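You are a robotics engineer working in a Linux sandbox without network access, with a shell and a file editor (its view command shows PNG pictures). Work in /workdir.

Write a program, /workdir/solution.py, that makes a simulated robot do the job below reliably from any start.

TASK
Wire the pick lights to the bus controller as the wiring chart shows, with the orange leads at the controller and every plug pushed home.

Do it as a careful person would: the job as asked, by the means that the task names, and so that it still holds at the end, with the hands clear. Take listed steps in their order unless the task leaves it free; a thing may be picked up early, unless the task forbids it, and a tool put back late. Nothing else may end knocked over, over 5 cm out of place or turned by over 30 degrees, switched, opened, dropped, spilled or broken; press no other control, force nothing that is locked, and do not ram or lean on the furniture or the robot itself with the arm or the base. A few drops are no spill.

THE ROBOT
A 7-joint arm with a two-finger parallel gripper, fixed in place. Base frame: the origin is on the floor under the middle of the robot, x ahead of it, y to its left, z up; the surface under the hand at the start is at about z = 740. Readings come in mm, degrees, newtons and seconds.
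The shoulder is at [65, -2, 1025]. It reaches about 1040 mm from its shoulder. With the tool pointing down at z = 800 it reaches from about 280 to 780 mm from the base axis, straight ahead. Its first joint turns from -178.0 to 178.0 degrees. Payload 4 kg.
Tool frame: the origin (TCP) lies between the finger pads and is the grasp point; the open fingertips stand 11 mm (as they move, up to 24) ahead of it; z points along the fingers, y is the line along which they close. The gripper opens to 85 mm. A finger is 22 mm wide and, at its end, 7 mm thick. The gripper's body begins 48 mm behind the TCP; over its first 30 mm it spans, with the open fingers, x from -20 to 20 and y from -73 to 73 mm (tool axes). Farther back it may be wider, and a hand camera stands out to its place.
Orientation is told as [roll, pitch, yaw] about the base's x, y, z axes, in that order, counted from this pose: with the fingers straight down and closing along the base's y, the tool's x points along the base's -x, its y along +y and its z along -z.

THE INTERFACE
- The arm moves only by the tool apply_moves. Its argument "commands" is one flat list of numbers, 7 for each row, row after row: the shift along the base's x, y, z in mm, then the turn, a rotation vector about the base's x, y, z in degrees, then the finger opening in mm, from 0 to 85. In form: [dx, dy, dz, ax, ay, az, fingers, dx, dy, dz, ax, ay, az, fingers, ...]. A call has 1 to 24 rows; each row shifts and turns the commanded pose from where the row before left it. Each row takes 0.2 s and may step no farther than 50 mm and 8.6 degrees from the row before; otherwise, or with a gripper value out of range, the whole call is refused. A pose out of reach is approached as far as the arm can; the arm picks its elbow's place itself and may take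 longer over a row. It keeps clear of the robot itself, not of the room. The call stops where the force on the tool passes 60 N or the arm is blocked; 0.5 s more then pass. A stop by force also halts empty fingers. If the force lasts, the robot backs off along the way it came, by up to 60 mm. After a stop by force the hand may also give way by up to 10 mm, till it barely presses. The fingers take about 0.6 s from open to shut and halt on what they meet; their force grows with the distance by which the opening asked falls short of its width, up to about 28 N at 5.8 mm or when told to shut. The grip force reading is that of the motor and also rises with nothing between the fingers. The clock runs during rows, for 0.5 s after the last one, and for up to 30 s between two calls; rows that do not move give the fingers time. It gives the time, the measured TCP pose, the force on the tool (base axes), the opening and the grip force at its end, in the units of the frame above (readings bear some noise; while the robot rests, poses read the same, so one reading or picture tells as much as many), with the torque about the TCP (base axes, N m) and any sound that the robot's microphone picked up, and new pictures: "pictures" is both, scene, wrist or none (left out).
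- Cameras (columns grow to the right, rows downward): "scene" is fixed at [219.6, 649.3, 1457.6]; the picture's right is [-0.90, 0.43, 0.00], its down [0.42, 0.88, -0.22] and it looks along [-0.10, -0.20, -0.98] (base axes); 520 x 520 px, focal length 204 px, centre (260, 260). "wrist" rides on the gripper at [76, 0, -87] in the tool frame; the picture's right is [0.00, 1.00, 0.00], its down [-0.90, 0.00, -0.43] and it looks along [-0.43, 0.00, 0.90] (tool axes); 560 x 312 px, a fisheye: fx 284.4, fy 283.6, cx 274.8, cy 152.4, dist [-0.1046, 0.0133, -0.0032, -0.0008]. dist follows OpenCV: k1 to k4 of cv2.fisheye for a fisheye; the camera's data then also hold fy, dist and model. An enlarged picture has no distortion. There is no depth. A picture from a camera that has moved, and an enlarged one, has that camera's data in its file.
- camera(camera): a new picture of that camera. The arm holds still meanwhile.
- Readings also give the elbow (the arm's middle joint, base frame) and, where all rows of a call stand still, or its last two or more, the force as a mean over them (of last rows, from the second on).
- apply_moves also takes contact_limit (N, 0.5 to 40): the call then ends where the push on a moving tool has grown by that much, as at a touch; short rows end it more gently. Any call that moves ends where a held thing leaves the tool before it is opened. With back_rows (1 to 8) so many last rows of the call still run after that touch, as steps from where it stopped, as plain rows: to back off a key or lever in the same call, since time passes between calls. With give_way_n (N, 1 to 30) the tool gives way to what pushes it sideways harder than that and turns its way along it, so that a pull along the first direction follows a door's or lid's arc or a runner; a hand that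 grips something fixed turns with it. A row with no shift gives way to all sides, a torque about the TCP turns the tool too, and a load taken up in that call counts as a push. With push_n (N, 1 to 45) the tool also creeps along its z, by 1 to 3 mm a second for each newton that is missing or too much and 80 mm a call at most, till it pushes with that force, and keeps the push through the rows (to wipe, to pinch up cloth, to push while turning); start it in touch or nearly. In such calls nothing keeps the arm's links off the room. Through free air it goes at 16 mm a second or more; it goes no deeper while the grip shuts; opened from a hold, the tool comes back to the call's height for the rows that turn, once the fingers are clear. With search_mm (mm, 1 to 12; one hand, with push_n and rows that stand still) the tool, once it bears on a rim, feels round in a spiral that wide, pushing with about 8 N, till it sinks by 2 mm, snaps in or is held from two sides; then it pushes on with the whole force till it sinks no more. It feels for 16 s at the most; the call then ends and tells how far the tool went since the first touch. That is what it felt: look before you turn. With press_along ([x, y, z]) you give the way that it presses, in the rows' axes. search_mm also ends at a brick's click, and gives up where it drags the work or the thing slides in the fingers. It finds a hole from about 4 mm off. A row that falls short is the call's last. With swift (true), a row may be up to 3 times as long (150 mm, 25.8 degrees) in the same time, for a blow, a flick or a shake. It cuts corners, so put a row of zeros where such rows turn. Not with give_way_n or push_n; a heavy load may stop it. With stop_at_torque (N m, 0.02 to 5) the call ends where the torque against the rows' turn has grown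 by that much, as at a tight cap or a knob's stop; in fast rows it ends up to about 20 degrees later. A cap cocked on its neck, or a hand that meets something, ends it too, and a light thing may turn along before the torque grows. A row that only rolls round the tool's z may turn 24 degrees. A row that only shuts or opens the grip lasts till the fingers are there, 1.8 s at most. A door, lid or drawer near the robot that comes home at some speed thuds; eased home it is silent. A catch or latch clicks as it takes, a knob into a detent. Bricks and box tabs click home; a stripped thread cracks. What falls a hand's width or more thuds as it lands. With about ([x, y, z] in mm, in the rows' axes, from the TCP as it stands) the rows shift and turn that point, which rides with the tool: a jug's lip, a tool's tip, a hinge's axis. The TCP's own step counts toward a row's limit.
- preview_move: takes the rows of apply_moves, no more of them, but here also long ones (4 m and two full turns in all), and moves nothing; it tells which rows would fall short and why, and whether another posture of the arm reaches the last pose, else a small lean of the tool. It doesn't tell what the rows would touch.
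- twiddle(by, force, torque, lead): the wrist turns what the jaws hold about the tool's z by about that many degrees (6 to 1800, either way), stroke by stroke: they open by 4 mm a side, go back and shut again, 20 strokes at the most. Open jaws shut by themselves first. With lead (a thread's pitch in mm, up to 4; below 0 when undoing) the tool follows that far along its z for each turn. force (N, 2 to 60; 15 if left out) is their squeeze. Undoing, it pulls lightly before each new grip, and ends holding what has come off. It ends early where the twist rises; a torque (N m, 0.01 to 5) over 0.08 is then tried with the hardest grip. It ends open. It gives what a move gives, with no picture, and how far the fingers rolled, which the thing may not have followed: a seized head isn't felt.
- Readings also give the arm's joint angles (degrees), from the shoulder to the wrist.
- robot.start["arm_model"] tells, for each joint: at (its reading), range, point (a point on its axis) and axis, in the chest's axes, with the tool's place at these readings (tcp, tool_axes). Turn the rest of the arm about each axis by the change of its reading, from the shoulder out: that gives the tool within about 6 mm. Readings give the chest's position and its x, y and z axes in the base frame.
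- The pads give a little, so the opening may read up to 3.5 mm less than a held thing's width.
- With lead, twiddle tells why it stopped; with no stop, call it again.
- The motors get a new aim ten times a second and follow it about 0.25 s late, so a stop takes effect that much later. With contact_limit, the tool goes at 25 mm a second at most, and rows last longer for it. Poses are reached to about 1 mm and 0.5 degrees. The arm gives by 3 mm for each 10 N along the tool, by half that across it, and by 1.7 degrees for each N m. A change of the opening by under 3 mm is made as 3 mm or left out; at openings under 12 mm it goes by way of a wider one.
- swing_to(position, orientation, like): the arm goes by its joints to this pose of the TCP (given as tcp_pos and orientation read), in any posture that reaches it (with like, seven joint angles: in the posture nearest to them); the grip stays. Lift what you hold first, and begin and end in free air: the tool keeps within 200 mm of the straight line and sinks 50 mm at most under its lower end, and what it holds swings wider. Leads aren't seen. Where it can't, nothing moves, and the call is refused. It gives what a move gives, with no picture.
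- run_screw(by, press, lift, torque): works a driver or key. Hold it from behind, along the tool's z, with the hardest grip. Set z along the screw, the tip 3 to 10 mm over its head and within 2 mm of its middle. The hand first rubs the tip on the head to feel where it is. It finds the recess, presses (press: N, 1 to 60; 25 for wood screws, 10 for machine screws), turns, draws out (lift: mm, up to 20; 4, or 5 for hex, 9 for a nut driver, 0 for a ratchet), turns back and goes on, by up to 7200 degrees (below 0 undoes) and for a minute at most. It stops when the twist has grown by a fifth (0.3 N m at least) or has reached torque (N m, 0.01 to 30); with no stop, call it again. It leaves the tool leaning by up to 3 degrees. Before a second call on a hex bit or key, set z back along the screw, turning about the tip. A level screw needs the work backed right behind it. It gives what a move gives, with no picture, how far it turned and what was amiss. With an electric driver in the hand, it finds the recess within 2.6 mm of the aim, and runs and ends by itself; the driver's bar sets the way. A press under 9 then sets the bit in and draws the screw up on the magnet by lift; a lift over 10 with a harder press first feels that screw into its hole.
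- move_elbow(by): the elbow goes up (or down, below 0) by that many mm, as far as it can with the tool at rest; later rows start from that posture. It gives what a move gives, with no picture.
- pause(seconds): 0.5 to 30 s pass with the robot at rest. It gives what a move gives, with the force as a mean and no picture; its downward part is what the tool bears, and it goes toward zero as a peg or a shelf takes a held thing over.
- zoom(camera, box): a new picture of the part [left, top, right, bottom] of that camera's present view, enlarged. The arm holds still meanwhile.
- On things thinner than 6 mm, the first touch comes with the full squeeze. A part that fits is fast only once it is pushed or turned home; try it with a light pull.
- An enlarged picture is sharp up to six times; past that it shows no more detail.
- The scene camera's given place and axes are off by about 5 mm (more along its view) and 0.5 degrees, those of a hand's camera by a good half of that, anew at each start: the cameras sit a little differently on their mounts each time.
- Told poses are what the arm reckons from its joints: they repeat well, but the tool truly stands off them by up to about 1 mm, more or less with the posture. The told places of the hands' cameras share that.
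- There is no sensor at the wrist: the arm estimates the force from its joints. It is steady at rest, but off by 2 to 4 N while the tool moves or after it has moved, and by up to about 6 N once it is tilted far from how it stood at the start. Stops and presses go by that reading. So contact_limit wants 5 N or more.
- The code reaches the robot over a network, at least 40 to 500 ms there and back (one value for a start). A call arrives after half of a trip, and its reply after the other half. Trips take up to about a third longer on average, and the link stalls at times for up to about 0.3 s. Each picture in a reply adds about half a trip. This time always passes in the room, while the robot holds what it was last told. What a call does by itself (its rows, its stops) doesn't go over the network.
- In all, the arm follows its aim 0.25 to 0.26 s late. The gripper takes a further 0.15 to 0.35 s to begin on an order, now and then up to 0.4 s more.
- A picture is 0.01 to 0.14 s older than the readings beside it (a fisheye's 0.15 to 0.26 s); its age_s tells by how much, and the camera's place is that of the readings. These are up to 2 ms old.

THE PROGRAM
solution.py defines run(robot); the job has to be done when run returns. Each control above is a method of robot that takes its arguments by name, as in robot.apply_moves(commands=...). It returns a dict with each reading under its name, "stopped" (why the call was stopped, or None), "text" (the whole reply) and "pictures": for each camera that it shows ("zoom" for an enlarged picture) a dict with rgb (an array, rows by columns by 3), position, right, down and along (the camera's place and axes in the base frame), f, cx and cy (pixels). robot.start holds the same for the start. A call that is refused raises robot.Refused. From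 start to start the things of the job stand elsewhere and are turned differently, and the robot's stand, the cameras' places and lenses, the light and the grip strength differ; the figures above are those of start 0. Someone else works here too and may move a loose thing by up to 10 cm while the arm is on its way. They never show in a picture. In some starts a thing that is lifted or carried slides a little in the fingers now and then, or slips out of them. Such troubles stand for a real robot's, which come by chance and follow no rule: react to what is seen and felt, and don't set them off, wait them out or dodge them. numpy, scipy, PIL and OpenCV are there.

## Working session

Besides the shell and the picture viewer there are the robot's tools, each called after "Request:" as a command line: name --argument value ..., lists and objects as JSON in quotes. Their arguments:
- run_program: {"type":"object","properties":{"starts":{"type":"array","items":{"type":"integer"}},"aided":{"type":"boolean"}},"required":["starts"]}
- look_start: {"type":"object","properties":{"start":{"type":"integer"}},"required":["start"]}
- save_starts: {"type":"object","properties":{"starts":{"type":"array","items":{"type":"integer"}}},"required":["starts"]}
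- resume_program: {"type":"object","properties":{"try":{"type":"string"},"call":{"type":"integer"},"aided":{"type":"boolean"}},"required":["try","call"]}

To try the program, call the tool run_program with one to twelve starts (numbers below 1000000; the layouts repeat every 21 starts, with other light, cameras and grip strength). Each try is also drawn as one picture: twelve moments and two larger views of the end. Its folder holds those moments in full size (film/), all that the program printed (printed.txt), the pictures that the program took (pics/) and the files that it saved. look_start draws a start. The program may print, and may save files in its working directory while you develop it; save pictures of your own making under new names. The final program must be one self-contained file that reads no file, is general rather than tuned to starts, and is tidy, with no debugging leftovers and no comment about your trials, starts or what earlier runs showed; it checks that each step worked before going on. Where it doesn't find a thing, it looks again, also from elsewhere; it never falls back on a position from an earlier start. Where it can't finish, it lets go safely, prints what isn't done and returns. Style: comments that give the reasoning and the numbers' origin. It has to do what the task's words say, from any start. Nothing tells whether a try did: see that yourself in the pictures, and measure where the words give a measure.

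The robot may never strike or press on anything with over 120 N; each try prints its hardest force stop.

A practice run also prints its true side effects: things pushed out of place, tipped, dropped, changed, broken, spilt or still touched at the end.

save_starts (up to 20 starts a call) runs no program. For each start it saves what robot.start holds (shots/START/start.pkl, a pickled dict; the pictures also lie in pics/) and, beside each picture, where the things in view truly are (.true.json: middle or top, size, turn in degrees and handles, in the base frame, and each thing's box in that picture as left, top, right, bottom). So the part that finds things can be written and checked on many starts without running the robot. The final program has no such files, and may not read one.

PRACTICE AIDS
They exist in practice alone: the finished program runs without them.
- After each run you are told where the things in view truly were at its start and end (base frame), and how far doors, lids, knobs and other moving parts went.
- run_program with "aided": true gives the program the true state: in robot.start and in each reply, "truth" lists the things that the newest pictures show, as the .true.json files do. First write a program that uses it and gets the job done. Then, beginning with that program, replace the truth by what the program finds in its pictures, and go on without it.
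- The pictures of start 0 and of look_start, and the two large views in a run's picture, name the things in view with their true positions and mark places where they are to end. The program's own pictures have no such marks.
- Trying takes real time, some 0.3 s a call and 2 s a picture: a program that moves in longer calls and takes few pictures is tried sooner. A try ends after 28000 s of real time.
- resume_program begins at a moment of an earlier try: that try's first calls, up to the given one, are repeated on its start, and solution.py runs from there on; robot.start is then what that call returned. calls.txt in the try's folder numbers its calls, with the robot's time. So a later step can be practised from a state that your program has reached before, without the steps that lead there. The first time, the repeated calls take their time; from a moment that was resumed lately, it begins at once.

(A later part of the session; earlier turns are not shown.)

```bash
cd /workdir; cat > dev/base.py <<'E'
import numpy as np, cv2, pickle, json
from scipy.spatial.transform import Rotation as Rot
R0=np.diag([-1.,1.,-1.])
def Rof(o): return Rot.from_euler('xyz',o,degrees=True).as_matrix()@R0
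def rays(p,uv):
    uv=np.atleast_2d(np.asarray(uv,float))
    x=(uv[:,0]-p['cx'])/p['f']; y=(uv[:,1]-p['cy'])/p.get('fy',p['f'])
    if p.get('model')=='fisheye':
        td=np.hypot(x,y); t=td.copy(); k=p['dist']
        for _ in range(10):
            t2=t*t
            t-= (t*(1+t2*(k[0]+t2*(k[1]+t2*(k[2]+t2*k[3]))))-td)/(1+t2*(3*k[0]+t2*(5*k[1]+t2*(7*k[2]+9*t2*k[3]))))
        s=np.sin(t)/np.maximum(td,1e-9); d=np.c_[x*s,y*s,np.cos(t)]
    else:
        d=np.c_[x,y,np.ones_like(x)]; d/=np.linalg.norm(d,axis=1)[:,None]
    return d@np.array([p['right'],p['down'],p['along']])
def proj(p,P):
    P=np.asarray(P,float); c=(P-np.asarray(p['position']))@np.array([p['right'],p['down'],p['along']]).T
    if p.get('model')=='fisheye':
        r=np.hypot(c[...,0],c[...,1]); t=np.arctan2(r,c[...,2]); k=p['dist']; t2=t*t
        s=t*(1+t2*(k[0]+t2*(k[1]+t2*(k[2]+t2*k[3]))))/np.maximum(r,1e-9)
    else: s=1/c[...,2]
    return np.stack([p['cx']+p['f']*c[...,0]*s,p['cy']+p.get('fy',p['f'])*c[...,1]*s],-1)
def onz(p,uv,z):
    d=rays(p,uv); o=np.asarray(p['position']); return o+d*((z-o[2])/d[:,2])[:,None]
def tri(obs):
    A=np.zeros((3,3)); b=np.zeros(3)
    for p,uv in obs:
        d=rays(p,uv)[0]; M=np.eye(3)-np.outer(d,d); A+=M; b+=M@np.asarray(p['position'])
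    return np.linalg.solve(A,b)
def load(f):
    p=json.load(open(f[:-4]+'.json')); p['rgb']=cv2.imread(f)[...,::-1].copy(); return p
E
python3 -c "
import sys; sys.path.insert(0,'dev')
from base import *
s=pickle.load(open('shots/0/start.pkl','rb'))['pictures']
for a,b in [((121,274),(262,308)),((150,285),(306,286)),((180,297),(359,255)),((211,309),(414,212)),((243,322),(464,165))]:
    print(tri([(s['scene'],a),(s['wrist'],b)]))
"
```

```text
[552.14236803 387.23228837 857.66481235]
[484.44772564 455.75975413 858.07199861]
[417.37810828 525.72135386 858.47541065]
[350.21711828 595.1063832  853.61126126]
[282.66500582 667.28909729 848.62791189]
```

```bash
cd /workdir; cat > dev/mv.py <<'E'
class Arm:
    def __init__(s,robot):
        s.r=robot; s.last=robot.start; s.p=np.array(s.last['tcp_pos'],float); s.R=Rof(s.last['orientation']); s.g=85.
    def goto(s,p,R=None,g=None,step=45.,**kw):
        R=s.R if R is None else R
        if g is not None: s.g=g
        d=np.asarray(p,float)-s.p; rv=Rot.from_matrix(R@s.R.T).as_rotvec(degrees=True)
        n=max(1,int(np.ceil(max(np.linalg.norm(d)/step,np.linalg.norm(rv)/8))))
        row=list(d/n)+list(rv/n)+[s.g]
        k=n
        while k>0:
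            m=min(k,24); k-=m
            s.last=s.r.apply_moves(commands=[float(x) for x in row*m],**kw)
            if s.last['stopped']: print('STOP',s.last['text']); break
        s.p=np.asarray(p,float); s.R=R
        return s.last
def pose(yaw,pitch=0): return Rof([0,pitch,yaw])
E
cat dev/base.py dev/mv.py > solution.py; cat >> solution.py <<'E'
def run(robot):
    a=Arm(robot)
    yaw=44.; n=np.array([np.cos(np.radians(yaw)),np.sin(np.radians(yaw)),0]); l=np.array([-n[1],n[0],0]); up=np.array([0,0,1.])
    c=np.array([385,560,0.])
    r=a.goto(c-150*n+1050*up,pose(yaw),pictures='wrist'); print(r['text'])
    r=a.goto(c-200*n+1050*up,pose(yaw,-50),pictures='both'); print(r['text'])
    z=robot.zoom(camera='wrist',box=[130,0,430,170]); print(z['text']); print({k:v for k,v in z['pictures']['zoom'].items() if k!='rgb'}, z['pictures']['zoom']['rgb'].shape)
    r=a.goto(c-180*n+880*up,pose(yaw,-30),pictures='both'); print(r['text'])
    z=robot.zoom(camera='wrist',box=[180,60,380,220]); print(z['text'])
    r=a.goto(c-110*n+850*up,pose(yaw,-30),pictures='both'); print(r['text'])
    z=robot.zoom(camera='wrist',box=[180,60,380,220]); print(z['text'])
    r=a.goto(c-110*n+900*up,pose(yaw),pictures='none')
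    r=a.goto([311,533,830],pose(27),pictures='wrist'); print(r['text'])
    z=robot.zoom(camera='wrist',box=[200,60,350,180]); print(z['text'])
    r=a.goto([311,533,900],pose(27),pictures='wrist')
E
```

```text
(no output)
```

Request:
run_program --starts '[0]' --aided true

```text
start 0: the program ran to its end; ended at 18 s after 11 calls; force stops 0; side effects: none; picture: runs/003_start0/film.png
truly, at the start (base frame, mm): orange lead middle [22.0, 713.0, 744.0]; orange plug middle [128.0, 762.0, 748.0], turned -82.0 degrees; orange plug middle [138.0, 697.0, 748.0], turned -82.0 degrees; teal lead middle [198.0, 507.0, 744.0]; teal plug middle [281.0, 592.0, 748.0], turned -63.0 degrees; teal plug middle [311.0, 533.0, 748.0], turned -63.0 degrees; teal lead middle [425.0, 142.0, 744.0]; teal plug middle [488.0, 241.0, 748.0], turned -49.0 degrees; teal plug middle [531.0, 191.0, 748.0], turned -49.0 degrees; teal lead middle [354.0, 234.0, 744.0]; teal plug middle [414.0, 334.0, 748.0], turned -47.0 degrees; teal plug middle [459.0, 286.0, 748.0], turned -47.0 degrees; teal lead middle [213.0, 328.0, 744.0]; teal plug middle [298.0, 408.0, 748.0], turned -63.0 degrees; teal plug middle [328.0, 349.0, 748.0], turned -63.0 degrees; orange lead middle [79.0, 513.0, 744.0]
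truly, at the end (base frame, mm): orange lead middle [22.0, 713.0, 744.0]; orange plug middle [128.0, 762.0, 748.0], turned -82.0 degrees; orange plug middle [138.0, 697.0, 748.0], turned -82.0 degrees; teal lead middle [198.0, 507.0, 744.0]; teal plug middle [281.0, 592.0, 748.0], turned -63.0 degrees; teal plug middle [311.0, 533.0, 748.0], turned -63.0 degrees; teal lead middle [425.0, 142.0, 744.0]; teal plug middle [488.0, 241.0, 748.0], turned -49.0 degrees; teal plug middle [531.0, 191.0, 748.0], turned -49.0 degrees; teal lead middle [354.0, 234.0, 744.0]; teal plug middle [414.0, 334.0, 748.0], turned -47.0 degrees; teal plug middle [459.0, 286.0, 748.0], turned -47.0 degrees; teal lead middle [213.0, 328.0, 744.0]; teal plug middle [298.0, 408.0, 748.0], turned -63.0 degrees; teal plug middle [328.0, 349.0, 748.0], turned -63.0 degrees; orange lead middle [79.0, 513.0, 744.0]
time: 1.9
tcp_pos: [277.3, 455.7, 1050.6]
orientation: [-0.1, 0.1, 44.0]
force: [0.1, -1.3, 2.7]
torque: [0.23, 0.05, 0.18]
gripper_width: 85.1
finger_force: 0.0
joint angles: [57.7, 28.0, -11.5, 69.3, 5.5, 83.3, 155.4]
elbow: [169.8, 162.8, 1397.0]
joints allow a turn about the tool's z of: [360.0, -20.0]
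chest position: [-0.2, 0.0, 1024.8]
chest axes: [[1.0, 0.0, 0.0], [0.0, 1.0, 0.0], [0.0, 0.0, 1.0]]
time: 4.9
tcp_pos: [241.1, 421.4, 1050.1]
orientation: [-0.1, -49.9, 44.1]
force: [-0.8, -0.6, -1.0]
torque: [0.15, -0.09, 0.09]
gripper_width: 85.1
finger_force: 0.0
joint angles: [76.1, 1.9, -11.6, 126.6, 73.5, 33.8, 78.4]
elbow: [68.0, 10.9, 1444.8]
joints allow a turn about the tool's z of: [250.0, -90.0]
chest position: [-0.2, 0.0, 1024.8]
chest axes: [[1.0, 0.0, 0.0], [0.0, 1.0, 0.0], [0.0, 0.0, 1.0]]
1.35 times; it has an f, cx and cy of its own
{'position': array([ 158.3,  341.3, 1048.3]), 'right': array([-0.6938,  0.7201, -0.001 ]), 'down': array([0.1817, 0.1764, 0.9675]), 'along': array([ 0.6968,  0.6711, -0.2532]), 'f': 385.2, 'cx': 266.1, 'cy': 410.7, 'age_s': 0.202} (560, 560, 3)
time: 7.6
tcp_pos: [255.2, 434.4, 880.0]
orientation: [0.1, -30.1, 44.0]
force: [-1.1, -0.6, 1.0]
torque: [0.24, 0.04, 0.08]
gripper_width: 85.1
finger_force: 0.0
joint angles: [71.3, 23.4, -5.2, 123.6, 69.7, 18.3, 83.9]
elbow: [119.1, 155.9, 1410.8]
joints allow a turn about the tool's z of: [150.0, -100.0]
chest position: [-0.2, 0.0, 1024.8]
chest axes: [[1.0, 0.0, 0.0], [0.0, 1.0, 0.0], [0.0, 0.0, 1.0]]
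2.51 times; it has an f, cx and cy of its own
time: 10.5
tcp_pos: [305.3, 483.7, 851.3]
orientation: [0.1, -30.0, 44.0]
force: [-1.5, -0.3, 1.2]
torque: [0.26, -0.33, 0.09]
gripper_width: 85.1
finger_force: 0.0
joint angles: [66.1, 32.5, -5.7, 113.8, 69.2, 16.9, 89.4]
elbow: [155.9, 204.1, 1380.1]
joints allow a turn about the tool's z of: [360.0, -90.0]
chest position: [-0.2, 0.0, 1024.8]
chest axes: [[1.0, 0.0, 0.0], [0.0, 1.0, 0.0], [0.0, 0.0, 1.0]]
2.51 times; it has an f, cx and cy of its own
time: 15.7
tcp_pos: [311.2, 533.1, 830.5]
orientation: [0.0, 0.1, 27.0]
force: [-0.8, -0.5, 1.1]
torque: [0.03, -0.22, 0.12]
gripper_width: 85.1
finger_force: 0.0
joint angles: [51.6, 52.5, -26.9, 70.5, 23.7, 62.4, 126.7]
elbow: [271.0, 255.9, 1283.1]
joints allow a turn about the tool's z of: [350.0, -60.0]
chest position: [-0.2, 0.0, 1024.8]
chest axes: [[1.0, 0.0, 0.0], [0.0, 1.0, 0.0], [0.0, 0.0, 1.0]]
3.44 times; it has an f, cx and cy of its own
```

```bash
cd /workdir; ls runs/003_start0 runs/003_start0/pics; cat runs/003_start0/calls.txt | cut -c1-200; cat > dev/tile.py <<'E'
import sys, cv2, numpy as np
out=sys.argv[1]; n=int(sys.argv[2]); fs=sys.argv[3:]
ims=[cv2.imread(f) for f in fs]
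H=max(i.shape[0] for i in ims); W=max(i.shape[1] for i in ims)
T=[]
for f,i in zip(fs,ims):
    t=np.zeros((H,W,3),np.uint8); t[:i.shape[0],:i.shape[1]]=i
    cv2.putText(t,f.split('/')[-1][:-4],(4,14),0,0.5,(0,0,255),1); T.append(t)
while len(T)%n: T.append(np.zeros_like(T[0]))
cv2.imwrite(out,np.vstack([np.hstack(T[j:j+n]) for j in range(0,len(T),n)]))
E
python3 dev/tile.py v/a.png 3 runs/003_start0/pics/*wrist.png; python3 dev/tile.py v/b.png 2 runs/003_start0/pics/*zoom*.png
```

```text
runs/003_start0:
calls.txt
film
film.png
pics
printed.txt
solution.py

runs/003_start0/pics:
000_scene.json
000_scene.png
000_wrist.json
000_wrist.png
001_wrist.json
001_wrist.png
002_scene.json
002_scene.png
002_wrist.json
002_wrist.png
003_zoom.json
003_zoom.png
004_scene.json
004_scene.png
004_wrist.json
004_wrist.png
005_zoom.json
005_zoom.png
006_scene.json
006_scene.png
006_wrist.json
006_wrist.png
007_zoom.json
007_zoom.png
009_wrist.json
009_wrist.png
011_zoom.json
011_zoom.png
012_wrist.json
012_wrist.png
1 1.9 s apply_moves
2 4.9 s apply_moves
3 5.6 s zoom
4 7.6 s apply_moves
5 8.3 s zoom
6 10.5 s apply_moves
7 11.2 s zoom
8 14.2 s apply_moves
9 15.7 s apply_moves
10 16.2 s zoom
11 17.8 s apply_moves
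```

View /workdir/v/a.png

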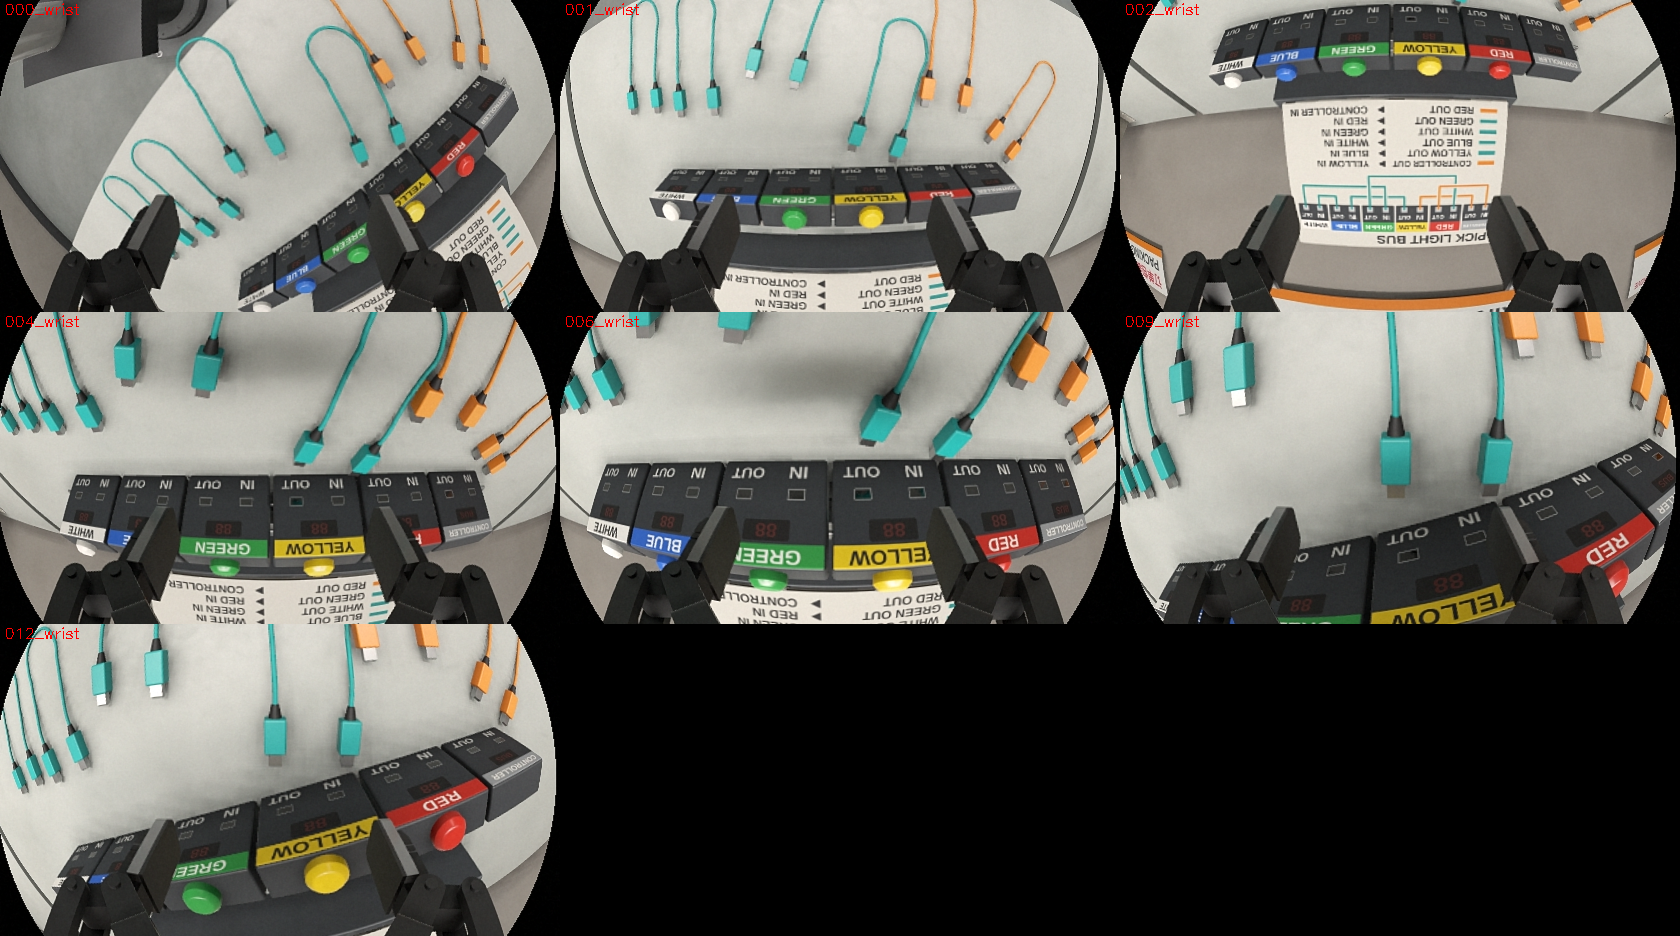

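View /workdir/v/b.png

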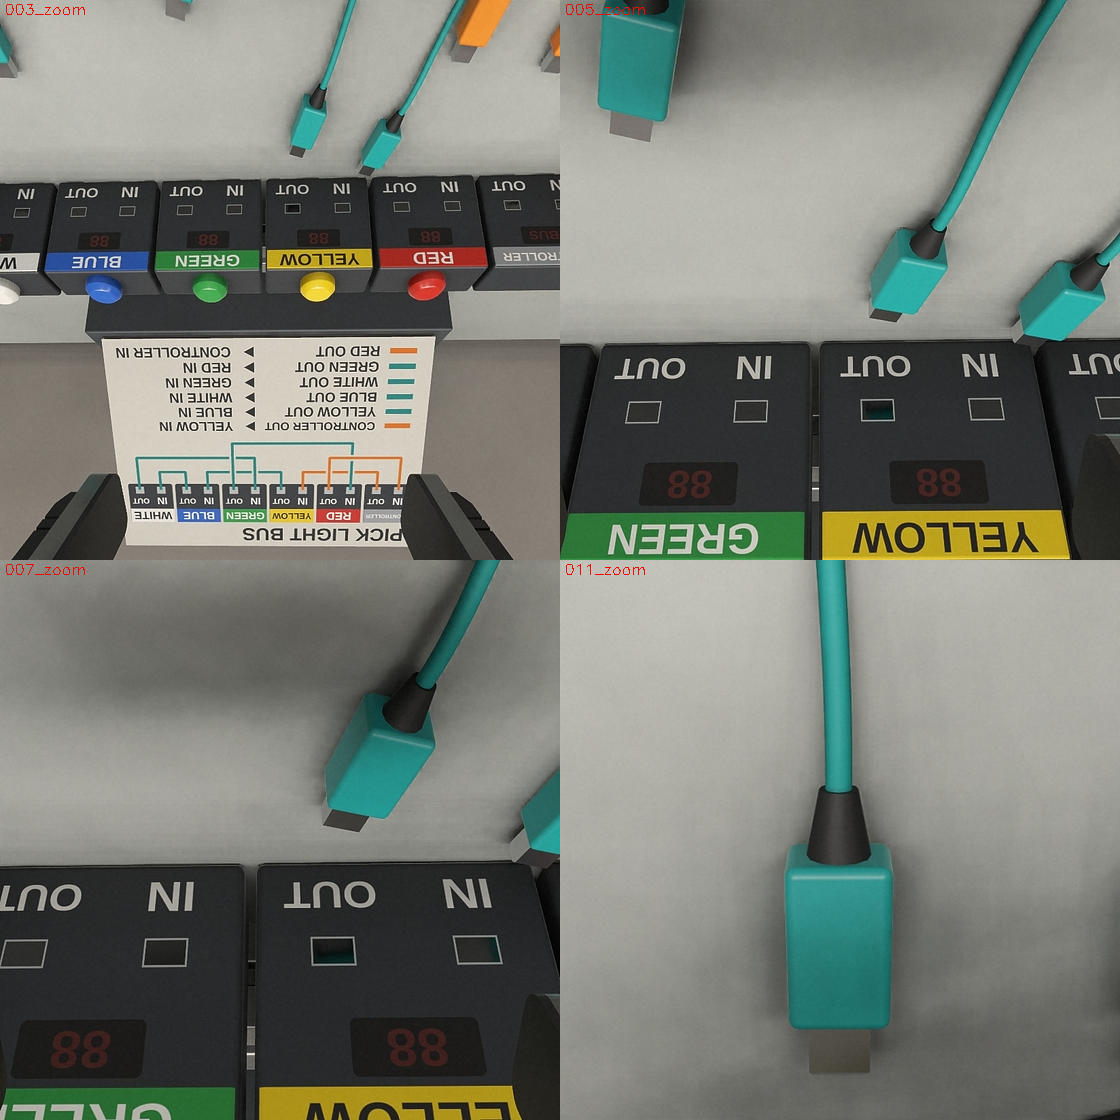

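```bash
cd /workdir; python3 -c "
import sys; sys.path.insert(0,'dev')
from base import *
np.set_printoptions(precision=1,suppress=True)
d='runs/003_start0/pics/'
a=load(d+'003_zoom.png'); b=load(d+'005_zoom.png'); c=load(d+'007_zoom.png'); e=load(d+'011_zoom.png')
for p in (a,b,c,e): print({k:v for k,v in p.items() if k!='rgb'})
yaw=np.radians(44); M=np.array([[np.cos(yaw),np.sin(yaw),0],[-np.sin(yaw),np.cos(yaw),0],[0,0,1]])
for n,o in dict(gin=[(a,(234,210)),(b,(190.5,411)),(c,(165,393))],yout=[(a,(292.5,208.5)),(b,(317.5,410)),(c,(333.5,391))],yin=[(a,(343,208)),(b,(426,409)),(c,(478,390))],gout=[(a,(184.5,210.5)),(b,(83,412)),(c,(24,394))],
  ylab=[(a,(266.5,250)),(b,(262,511)),(c,(256,528))], ybot=[(a,(266.5,178)),(b,(260,342)),(c,(258,306))]).items():
    P=tri(o); print(n,P,M@P,[proj(p,P)-uv for p,uv in o])
print(M@onz(e,[(225,310),(332,310),(228,468),(329,468)],756).T)
"; python3 - <<'E'
import cv2
i=cv2.imread('/workdir/runs/003_start0/pics/007_zoom.png'); cv2.imwrite('/workdir/v/a.png',cv2.resize(i[340:440,280:540],None,fx=5,fy=5,interpolation=cv2.INTER_CUBIC))
E
```

```text
{'position': [158.3, 341.3, 1048.3], 'right': [-0.6938, 0.7201, -0.001], 'down': [0.1817, 0.1764, 0.9675], 'along': [0.6968, 0.6711, -0.2532], 'f': 385.2, 'cx': 266.1, 'cy': 410.7, 'age_s': 0.202}
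{'position': [176.6, 358.3, 917.6], 'right': [-0.6958, 0.7183, 0.0036], 'down': [0.4081, 0.3912, 0.8248], 'along': [0.5911, 0.5754, -0.5653], 'f': 713.0, 'cx': 263.3, 'cy': 317.4, 'age_s': 0.185}
{'position': [226.5, 407.7, 888.5], 'right': [-0.695, 0.7191, 0.0024], 'down': [0.4087, 0.3923, 0.8241], 'along': [0.5916, 0.5737, -0.5665], 'f': 713.0, 'cx': 263.3, 'cy': 317.4, 'age_s': 0.211}
{'position': [243.3, 497.6, 917.7], 'right': [-0.4548, 0.8906, 0.0032], 'down': [0.8048, 0.4094, 0.4298], 'along': [0.3814, 0.198, -0.903], 'f': 977.1, 'cx': 279.1, 'cy': 403.5, 'age_s': 0.186}
gin [393.3 525.8 779. ] [648.2 105.1 779. ] [array([-0.3,  0.1]), array([-0. , -0.3]), array([0.9, 0.1])]
yout [354.2 562.9 779.7] [645.8 158.8 779.7] [array([-0.3,  0.2]), array([ 0.1, -0.6]), array([1. , 0.2])]
yin [322.4 596.3 779.1] [646.2 205.  779.1] [array([-0.6,  0.5]), array([ 0.5, -0.8]), array([ 1.2, -0.2])]
gout [425.6 493.5 778.8] [649.   59.3 778.8] [array([-0. ,  0.1]), array([ 0.2, -0.4]), array([-0.1,  0.2])]
ylab [371.4 546.2 823.1] [646.5 134.9 823.1] [array([-0.5,  0.1]), array([-1. , -0.1]), array([ 2.9, -0.2])]
ybot [369.6 544.3 747.3] [644.  134.8 747.3] [array([-0.5,  0.3]), array([0.5, 0.3]), array([ 0.8, -1.1])]
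[[574.3 579.8 604.5 610.1]
 [163.2 181.2 153.8 172.1]
 [756.  756.  756.  756. ]]
```

View /workdir/v/a.png

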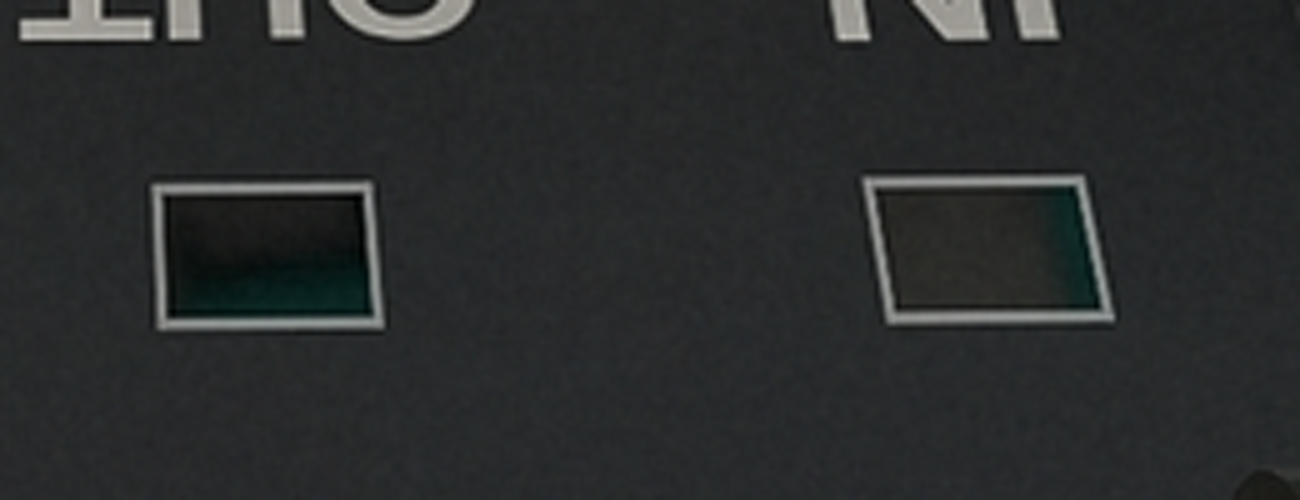

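View /workdir/runs/003_start0/film.png

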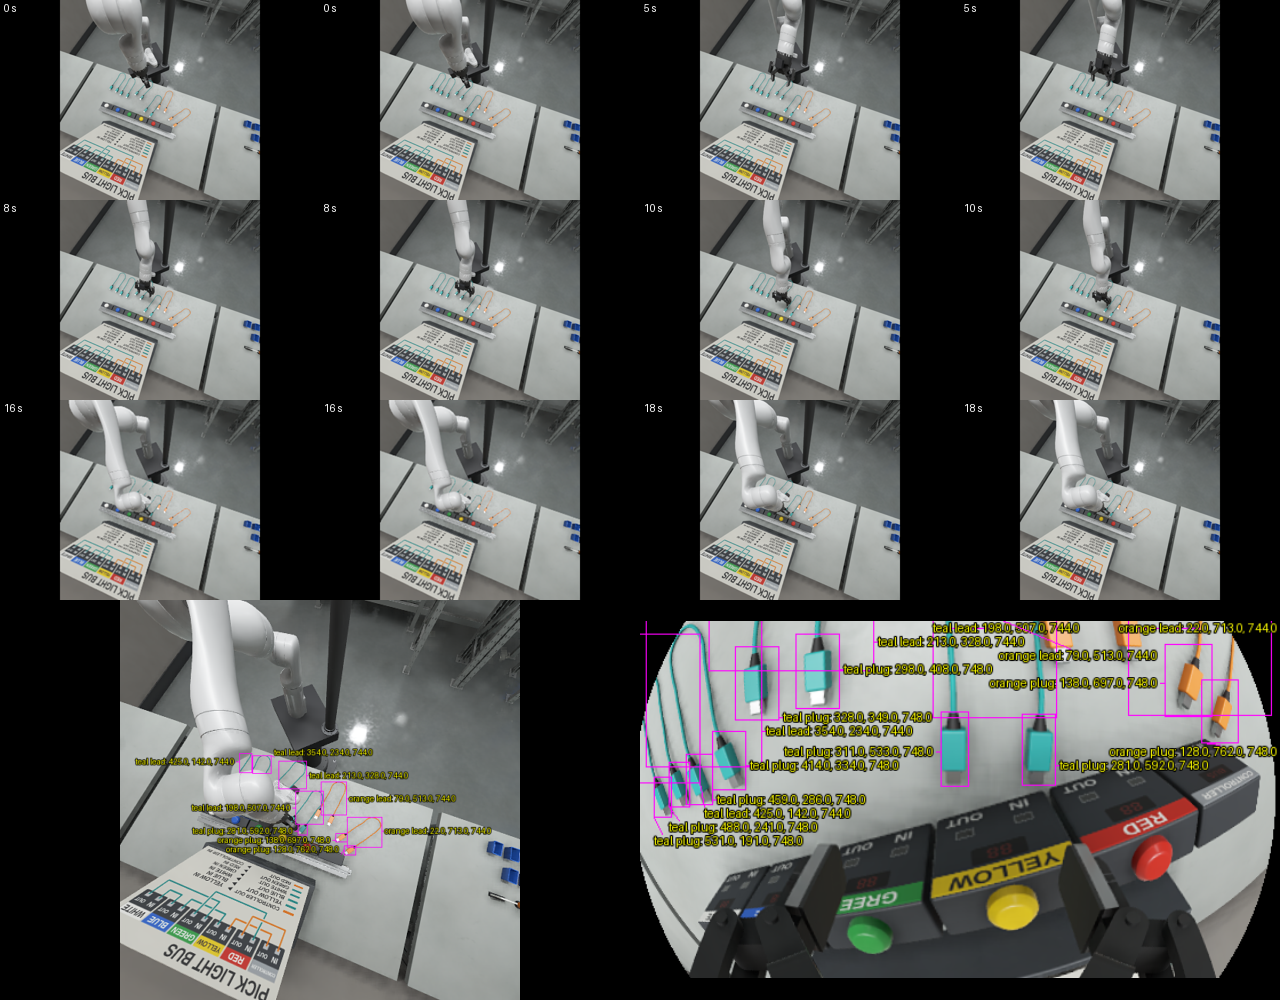

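```bash
cd /workdir; cat dev/base.py dev/mv.py > solution.py; cat >> solution.py <<'E'
def short(r):
    return {k:r.get(k) for k in ('time','tcp_pos','orientation','force','torque','gripper_width','finger_force','stopped')}
def run(robot):
    a=Arm(robot); up=np.array([0,0,1.])
    def hd(y): return np.array([np.cos(np.radians(y)),np.sin(np.radians(y)),0])
    P=-20
    plug=np.array([311,533,748.])+hd(27)*0
    R=pose(27,P)
    tcp=plug-R[:,2]*21.6-hd(27)*2
    a.goto(tcp+150*up,R,g=36)
    r=a.goto(tcp+40*up,R,pictures='wrist'); print(r['text'])
    robot.zoom(camera='wrist',box=[200,100,350,250])
    r=a.goto(tcp,R,pictures='wrist',contact_limit=10); print(r['text'])
    r=a.goto(tcp,R,g=0,pictures='wrist'); print(r['text'])
    robot.zoom(camera='wrist',box=[225,150,325,250])
    n=hd(45.1); S=np.array([354.2,562.9,779.7]); R2=pose(45.1,P)
    off=R.T@(plug-tcp)   # plug centre in tool
    r=a.goto(tcp+32*up-hd(27)*10,R); print(r['text'])
    def at(gap): return S-n*(28.5+gap)-R2@off
    r=a.goto(at(25),R2,pictures='both'); print(r['text']); print([t for t in r['truth']['things'] if 'plug' in t['name']] if isinstance(r['truth'],dict) else r['truth'])
    robot.zoom(camera='wrist',box=[225,150,325,250])
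    r=a.goto(at(5),R2,pictures='wrist'); print(r['text'])
    robot.zoom(camera='wrist',box=[225,150,325,250])
    for g in range(3,-22,-2):
        r=a.goto(at(g),R2); print(g,np.round(np.array(r['tcp_pos'])-at(g),1),round(np.dot(r['force'],n),1),r['force'],[l for l in r['text'].split('\n') if 'sound' in l or 'click' in l])
        if np.dot(r['force'],n)<-35: break
    print(r['text'])
    robot.zoom(camera='wrist',box=[225,150,325,250])
    r=a.goto(a.p-n*2,R2); print(r['text'])
    r=a.goto(a.p,R2,g=32,pictures='wrist'); print(r['text'])
    r=a.goto(a.p-R2[:,2]*60,R2,pictures='both'); print(r['text']); print([t for t in r['truth']['things'] if 'plug' in t['name']] if isinstance(r['truth'],dict) else r['truth'])
    robot.zoom(camera='wrist',box=[225,100,325,200])
    r=a.goto(a.p+up*100-n*60,pose(45,0),g=85,pictures='both')
E
```

```text
(no output)
```

Request:
run_program --starts '[0]' --aided true

```text
start 0: the program ran to its end; ended at 36 s after 30 calls; force stops 0; side effects: none; picture: runs/004_start0/film.png
truly, at the start (base frame, mm): orange lead middle [22.0, 713.0, 744.0]; orange plug middle [128.0, 762.0, 748.0], turned -82.0 degrees; orange plug middle [138.0, 697.0, 748.0], turned -82.0 degrees; teal lead middle [198.0, 507.0, 744.0]; teal plug middle [281.0, 592.0, 748.0], turned -63.0 degrees; teal plug middle [311.0, 533.0, 748.0], turned -63.0 degrees; teal lead middle [425.0, 142.0, 744.0]; teal plug middle [488.0, 241.0, 748.0], turned -49.0 degrees; teal plug middle [531.0, 191.0, 748.0], turned -49.0 degrees; teal lead middle [354.0, 234.0, 744.0]; teal plug middle [414.0, 334.0, 748.0], turned -47.0 degrees; teal plug middle [459.0, 286.0, 748.0], turned -47.0 degrees; teal lead middle [213.0, 328.0, 744.0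]; teal plug middle [298.0, 408.0, 748.0], turned -63.0 degrees; teal plug middle [328.0, 349.0, 748.0], turned -63.0 degrees; orange lead middle [79.0, 513.0, 744.0]
truly, at the end (base frame, mm): orange lead middle [22.0, 713.0, 744.0]; orange plug middle [128.0, 762.0, 748.0], turned -82.0 degrees; orange plug middle [138.0, 697.0, 748.0], turned -82.0 degrees; teal lead middle [242.0, 488.0, 751.0]; teal plug middle [282.0, 592.0, 748.0], turned -48.0 degrees; teal plug middle [344.0, 552.0, 775.0], turned -45.0 degrees; teal lead middle [425.0, 142.0, 744.0]; teal plug middle [488.0, 241.0, 748.0], turned -49.0 degrees; teal plug middle [531.0, 191.0, 748.0], turned -49.0 degrees; teal lead middle [354.0, 234.0, 744.0]; teal plug middle [414.0, 334.0, 748.0], turned -47.0 degrees; teal plug middle [459.0, 286.0, 748.0], turned -47.0 degrees; teal lead middle [213.0, 328.0, 744.0]; teal plug middle [298.0, 408.0, 748.0], turned -63.0 degrees; teal plug middle [328.0, 349.0, 748.0], turned -63.0 degrees; orange lead middle [79.0, 513.0, 744.0]
[0.0, 1.0, 0.0], [0.0, 0.0, 1.0]]
[{'name': 'orange lead', 'centre': [22.0, 713.0, 744.0], 'corners': [[102.0, 758.0, 748.0], [-48.0, 726.0, 742.0], [-35.0, 680.0, 742.0], [111.0, 693.0, 748.0]], 'top_z': 749.0}, {'name': 'orange plug', 'centre': [128.0, 762.0, 748.0], 'size': [19.0, 16.0, 57.0], 'yaw': -82.0, 'tilt': 90, 'foot_top_z': [740.0, 756.0]}, {'name': 'orange plug', 'centre': [138.0, 697.0, 748.0], 'size': [19.0, 16.0, 57.0], 'yaw': -82.0, 'tilt': 90, 'foot_top_z': [740.0, 756.0]}, {'name': 'teal lead', 'centre': [242.0, 488.0, 751.0], 'corners': [[326.0, 534.0, 775.0], [263.0, 574.0, 748.0], [188.0, 456.0, 742.0], [230.0, 422.0, 745.0]], 'top_z': 775.0}, {'name': 'teal plug', 'centre': [282.0, 592.0, 748.0], 'size':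 [19.0, 16.0, 57.0], 'yaw': -48.0, 'tilt': 90, 'foot_top_z': [740.0, 756.0]}, {'name': 'teal plug', 'centre': [344.0, 552.0, 775.0], 'size': [19.0, 16.0, 57.0], 'yaw': -45.0, 'tilt': 91, 'foot_top_z': [767.0, 784.0]}, {'name': 'teal lead', 'centre': [425.0, 142.0, 744.0], 'corners': [[468.0, 223.0, 748.0], [365.0, 115.0, 742.0], [395.0, 79.0, 742.0], [511.0, 174.0, 748.0]], 'top_z': 749.0}, {'name': 'teal plug', 'centre': [488.0, 241.0, 748.0], 'size': [19.0, 16.0, 57.0], 'yaw': -49.0, 'tilt': 90, 'foot_top_z': [740.0, 756.0]}, {'name': 'teal plug', 'centre': [531.0, 191.0, 748.0], 'size': [19.0, 16.0, 57.0], 'yaw': -49.0, 'tilt': 90, 'foot_top_z': [740.0, 756.0]}, {'name': 'teal lead', 'centre': [354.0, 234.0, 744.0], 'corners': [[395.0, 316.0, 748.0], [295.0, 205.0, 742.0], [326.0, 171.0, 742.0], [439.0, 268.0, 748.0]], 'top_z': 749.0}, {'name': 'teal plug', 'centre': [414.0, 334.0, 748.0], 'size': [19.0, 16.0, 57.0], 'yaw': -47.0, 'tilt': 90, 'foot_top_z': [740.0, 756.0]}, {'name': 'teal plug', 'centre': [459.0, 286.0, 748.0], 'size': [19.0, 16.0, 57.0], 'yaw': -47.0, 'tilt': 90, 'foot_top_z': [740.0, 756.0]}, {'name': 'teal lead', 'centre': [213.0, 328.0, 744.0], 'corners': [[274.0, 396.0, 748.0], [148.0, 317.0, 742.0], [168.0, 275.0, 742.0], [304.0, 337.0, 748.0]], 'top_z': 749.0}, {'name': 'teal plug', 'centre': [298.0, 408.0, 748.0], 'size': [19.0, 16.0, 57.0], 'yaw': -63.0, 'tilt': 90, 'foot_top_z': [740.0, 756.0]}, {'name': 'teal plug', 'centre': [328.0, 349.0, 748.0], 'size': [19.0, 16.0, 57.0], 'yaw': -63.0, 'tilt': 90, 'foot_top_z': [740.0, 756.0]}, {'name': 'orange lead', 'centre': [79.0, 513.0, 744.0], 'corners': [[127.0, 592.0, 748.0], [12.0, 489.0, 742.0], [47.0, 455.0, 742.0], [167.0, 540.0, 748.0]], 'top_z': 749.0}]
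```

```bash
cd /workdir; grep -v -E "^(chest|elbow|joint|\[\{)" runs/004_start0/printed.txt | paste -sd' ' | sed 's/time:/\ntime:/g; s/\] \([-0-9]* \[\)/]\n\1/g' | cut -c1-330;  python3 dev/tile.py v/a.png 3 runs/004_start0/pics/*wrist.png; python3 dev/tile.py v/b.png 3 runs/004_start0/pics/*zoom*.png
```

```text
time: 3.2 tcp_pos: [302.2, 528.8, 809.3] orientation: [0.0, -20.1, 26.9] force: [-0.9, 0.0, 0.6] torque: [0.11, -0.15, -0.08] gripper_width: 36.5 finger_force: 0.0 
time: 6.3 tcp_pos: [302.1, 528.7, 768.7] orientation: [0.0, -20.0, 27.0] force: [-0.2, -1.3, 3.5] torque: [0.13, 0.11, 0.08] gripper_width: 36.5 finger_force: 0.1 
time: 8.0 tcp_pos: [302.2, 528.8, 768.9] orientation: [0.1, -20.0, 26.9] force: [-0.2, -0.9, 3.7] mean force: [-0.24, -1.09, 3.67] torque: [0.05, 0.1, 0.06] gripper_width: 18.9 finger_force: 27.4 
time: 9.8 tcp_pos: [294.4, 524.0, 800.5] orientation: [0.1, -20.0, 26.9] force: [-1.3, 1.2, 1.1] torque: [0.09, -0.45, 0.1] gripper_width: 18.9 finger_force: 27.4 
time: 11.2 tcp_pos: [310.2, 518.4, 800.3] orientation: [0.0, -20.1, 45.1] force: [-1.1, -0.3, 2.2] torque: [-0.03, -0.29, 0.01] gripper_width: 18.9 finger_force: 28.1 
time: 13.2 tcp_pos: [324.5, 532.8, 800.5] orientation: [0.1, -20.0, 45.0] force: [-0.9, -0.7, -0.3] torque: [0.24, -0.11, -0.08] gripper_width: 18.9 finger_force: 27.5 3 [ 0.5  0.1 -0.2] -0.6 [-1.0, 0.1, 0.5] []
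1 [-0.2  0.5  0. ] -1.2 [-2.0, 0.3, 1.0] []
-1 [0.3 0.6 0.2] -0.1 [-1.4, 1.2, 3.0] []
-3 [ 0.2  0.3 -0.1] -0.2 [-1.6, 1.3, 1.3] []
-5 [-0.5  0.4  0.7] -0.1 [-0.4, 0.3, 1.2] []
-7 [-0.5 -0.  -0.1] -2.0 [-1.7, -1.1, 1.8] []
-9 [-0.7 -0.9 -1.3] -3.7 [-3.2, -2.0, -1.5] []
-11 [-0.8 -1.5 -1.7] -3.4 [-2.6, -2.2, -2.6] []
-13 [-1.4 -2.1 -1.9] -5.4 [-4.1, -3.5, -1.8] []
-15 [-0.9 -1.9 -1.8] -4.3 [-4.7, -1.4, -2.3] []
-17 [-2.1 -2.9 -1.8] -8.0 [-6.9, -4.4, 0.4] []
-19 [-3.3 -3.9 -1.9] -10.6 [-7.7, -7.3, 0.5] []
-21 [-4.3 -4.8 -1.8] -14.1 [-10.0, -10.0, 2.4] [] 
time: 27.8 tcp_pos: [338.0, 546.1, 798.2] orientation: [-0.1, -19.2, 45.1] force: [-10.0, -10.0, 2.4] torque: [-0.32, -0.17, -0.04] gripper_width: 18.9 finger_force: 27.5 
time: 29.4 tcp_pos: [338.0, 546.1, 798.1] orientation: [-0.1, -19.4, 45.1] force: [-6.7, -5.8, 0.3] torque: [-0.3, -0.19, -0.02] gripper_width: 18.9 finger_force: 27.3 
time: 31.3 tcp_pos: [338.3, 546.5, 798.3] orientation: [0.0, -19.4, 45.1] force: [-0.6, 0.1, 1.3] mean force: [-1.37, -0.23, 1.07] torque: [-0.12, -0.19, 0.1] gripper_width: 32.0 finger_force: 0.1 
time: 32.8 tcp_pos: [326.0, 534.7, 857.0] orientation: [0.2, -19.9, 45.1] force: [0.4, -0.7, 1.3] torque: [0.17, 0.0, -0.02] gripper_width: 32.0 finger_force: 0.0
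```

View /workdir/v/a.png

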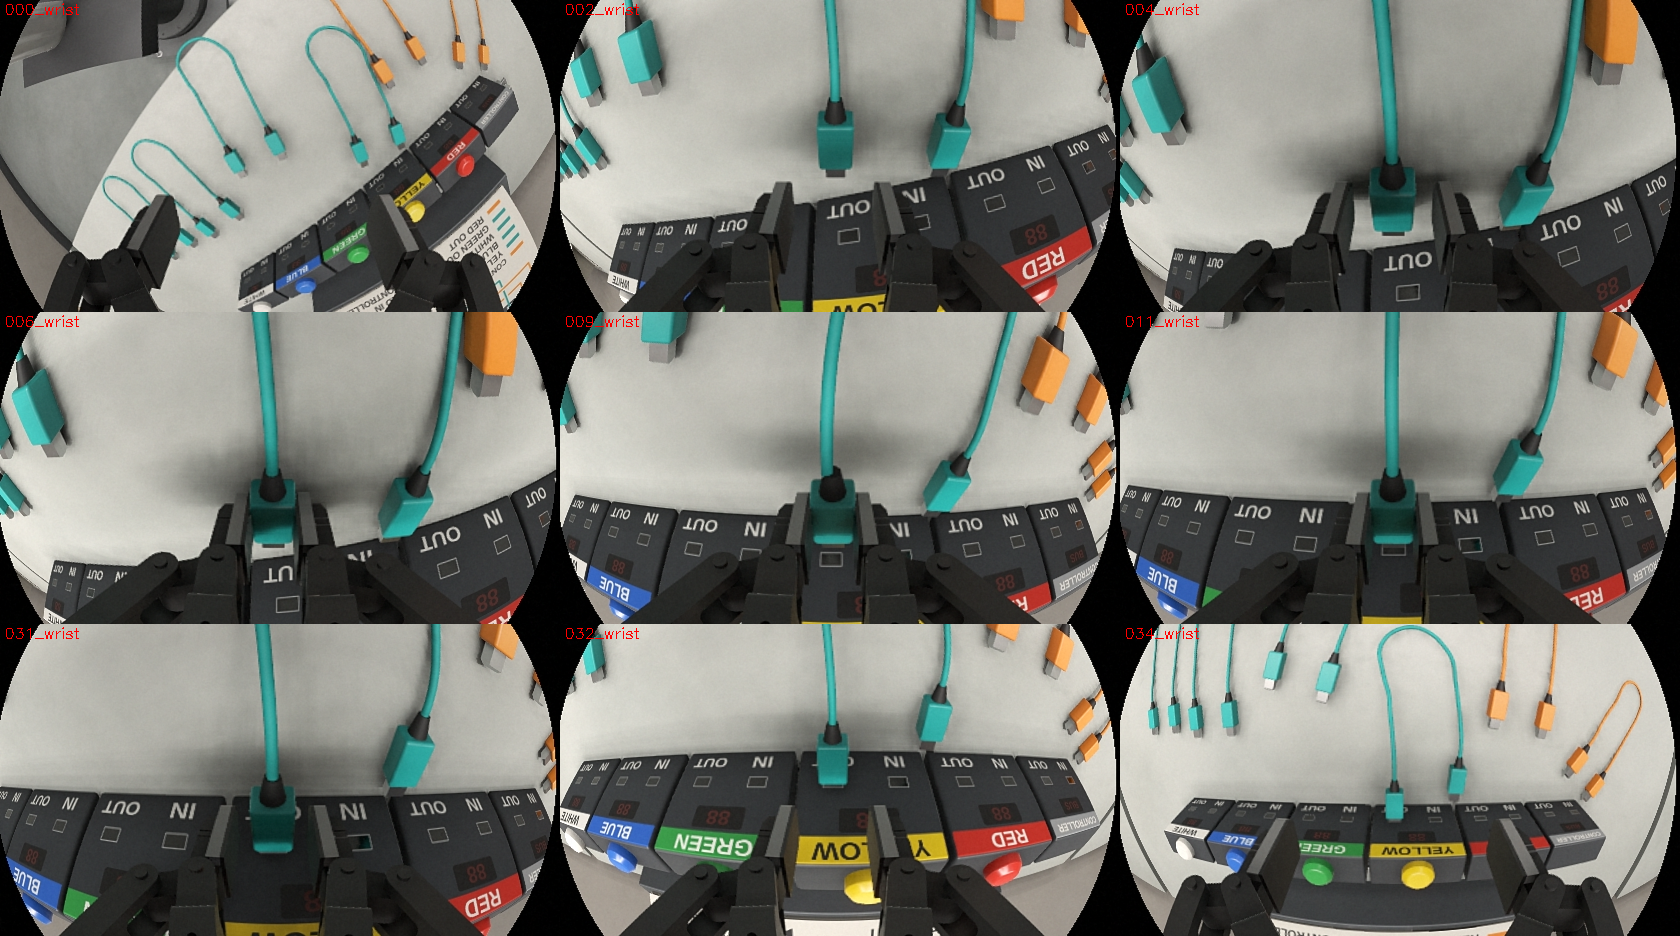

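View /workdir/v/b.png

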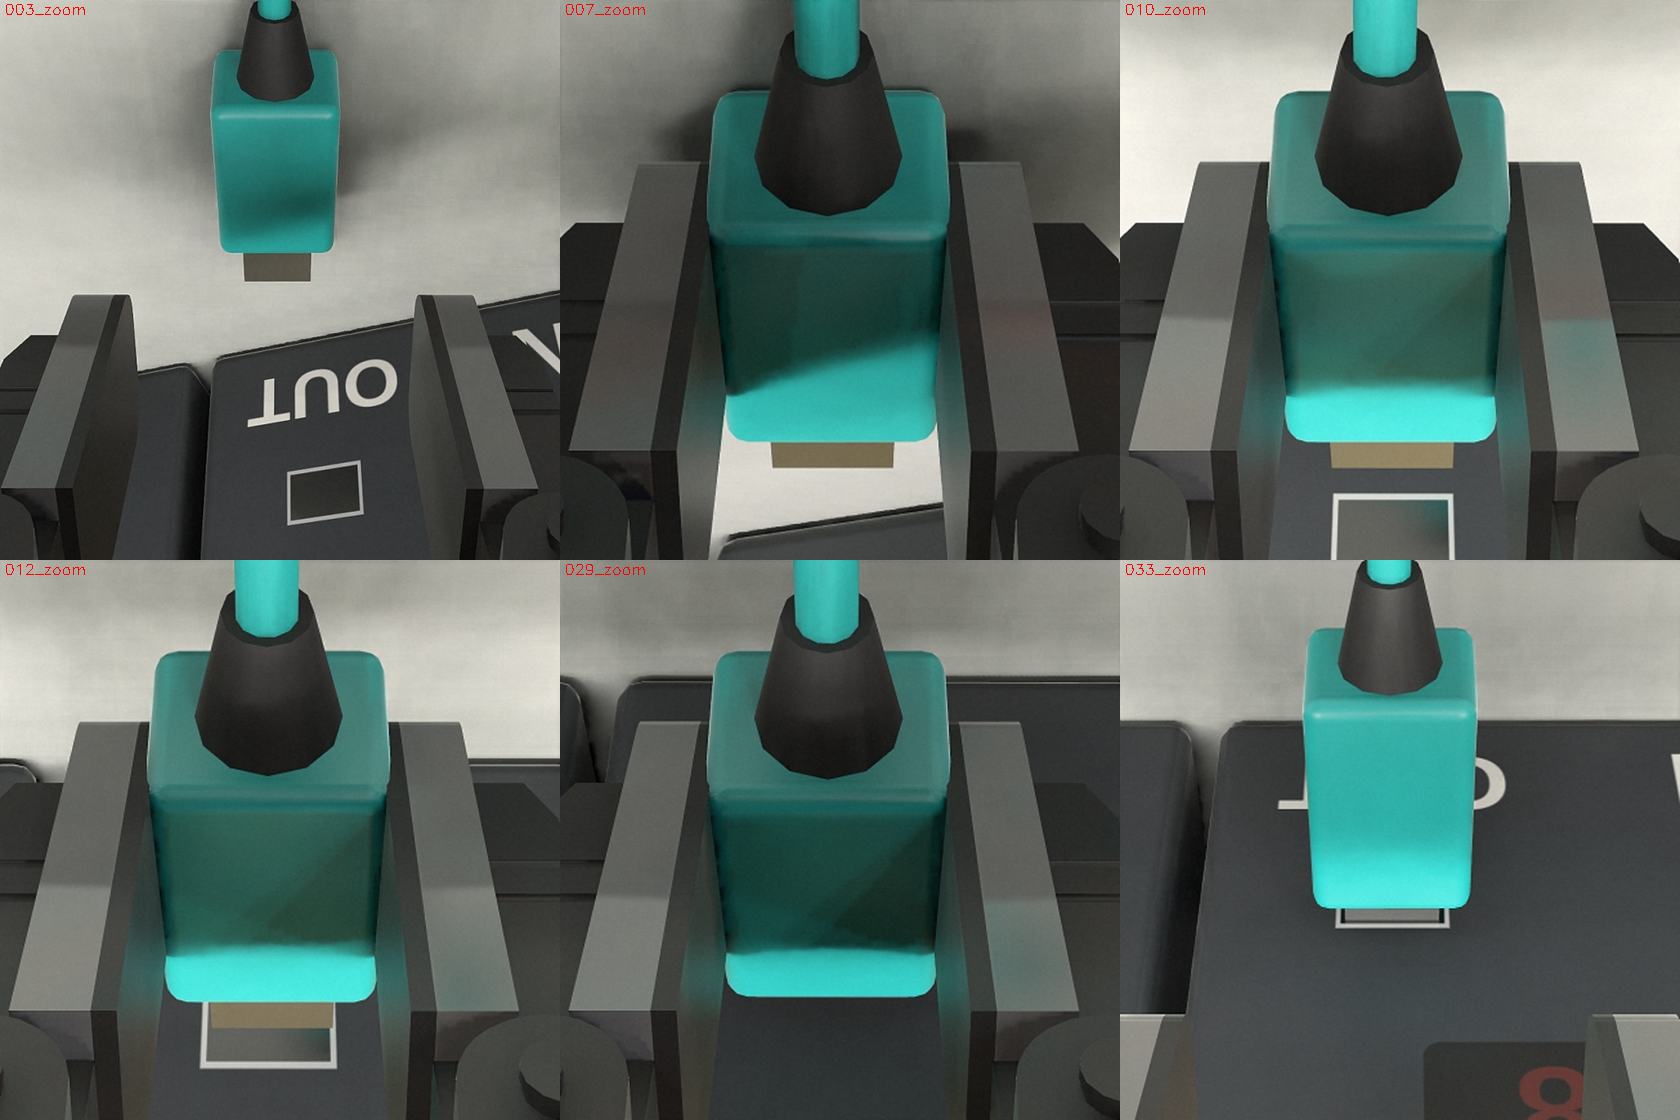

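```bash
cd /workdir; sed -n 20,30p runs/004_start0/calls.txt; cat dev/base.py dev/mv.py > solution.py; cat >> solution.py <<'E'
def show(r):
    print(' | '.join(l for l in r['text'].split('\n') if not l.startswith(('chest','elbow','joint','truth'))))
def run(robot):
    a=Arm(robot); a.g=0; up=np.array([0,0,1.])
    def hd(y): return np.array([np.cos(np.radians(y)),np.sin(np.radians(y)),0])
    n=hd(45.1)
    show(robot.start); print(robot.start.keys())
    for i in range(8):
        r=a.goto(a.p+n*2); show(r)
        if np.dot(r['force'],n)<-36: break
    robot.zoom(camera='wrist',box=[225,150,325,250])
    for i in range(10):
        r=a.goto(a.p-n*2); show(r)
        if np.dot(r['force'],n)>7: break
    r=a.goto(a.p+n*2,g=32); show(r)
    r=a.goto(a.p-a.R[:,2]*60,pictures='wrist'); show(r); print([t for t in r['truth'] if 'plug' in t['name'] and t['centre'][2]>760] if isinstance(r['truth'],list) else [t for t in r['truth']['things'] if 'plug' in t['name'] and t['centre'][2]>760])
    robot.zoom(camera='wrist',box=[225,100,325,200])
    r=a.goto(a.p+up*50,pose(45.1,0))
    r=a.goto(a.p+up*10+n*20,pose(45.1,15),pictures='wrist')
    robot.zoom(camera='wrist',box=[225,20,325,120])
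E
```

```text
20 23.5 s apply_moves
21 24.6 s apply_moves
22 25.7 s apply_moves
23 26.8 s apply_moves
24 27.8 s apply_moves
25 28.2 s zoom
26 29.4 s apply_moves
27 31.3 s apply_moves
28 32.8 s apply_moves
29 33.5 s zoom
30 35.8 s apply_moves
```

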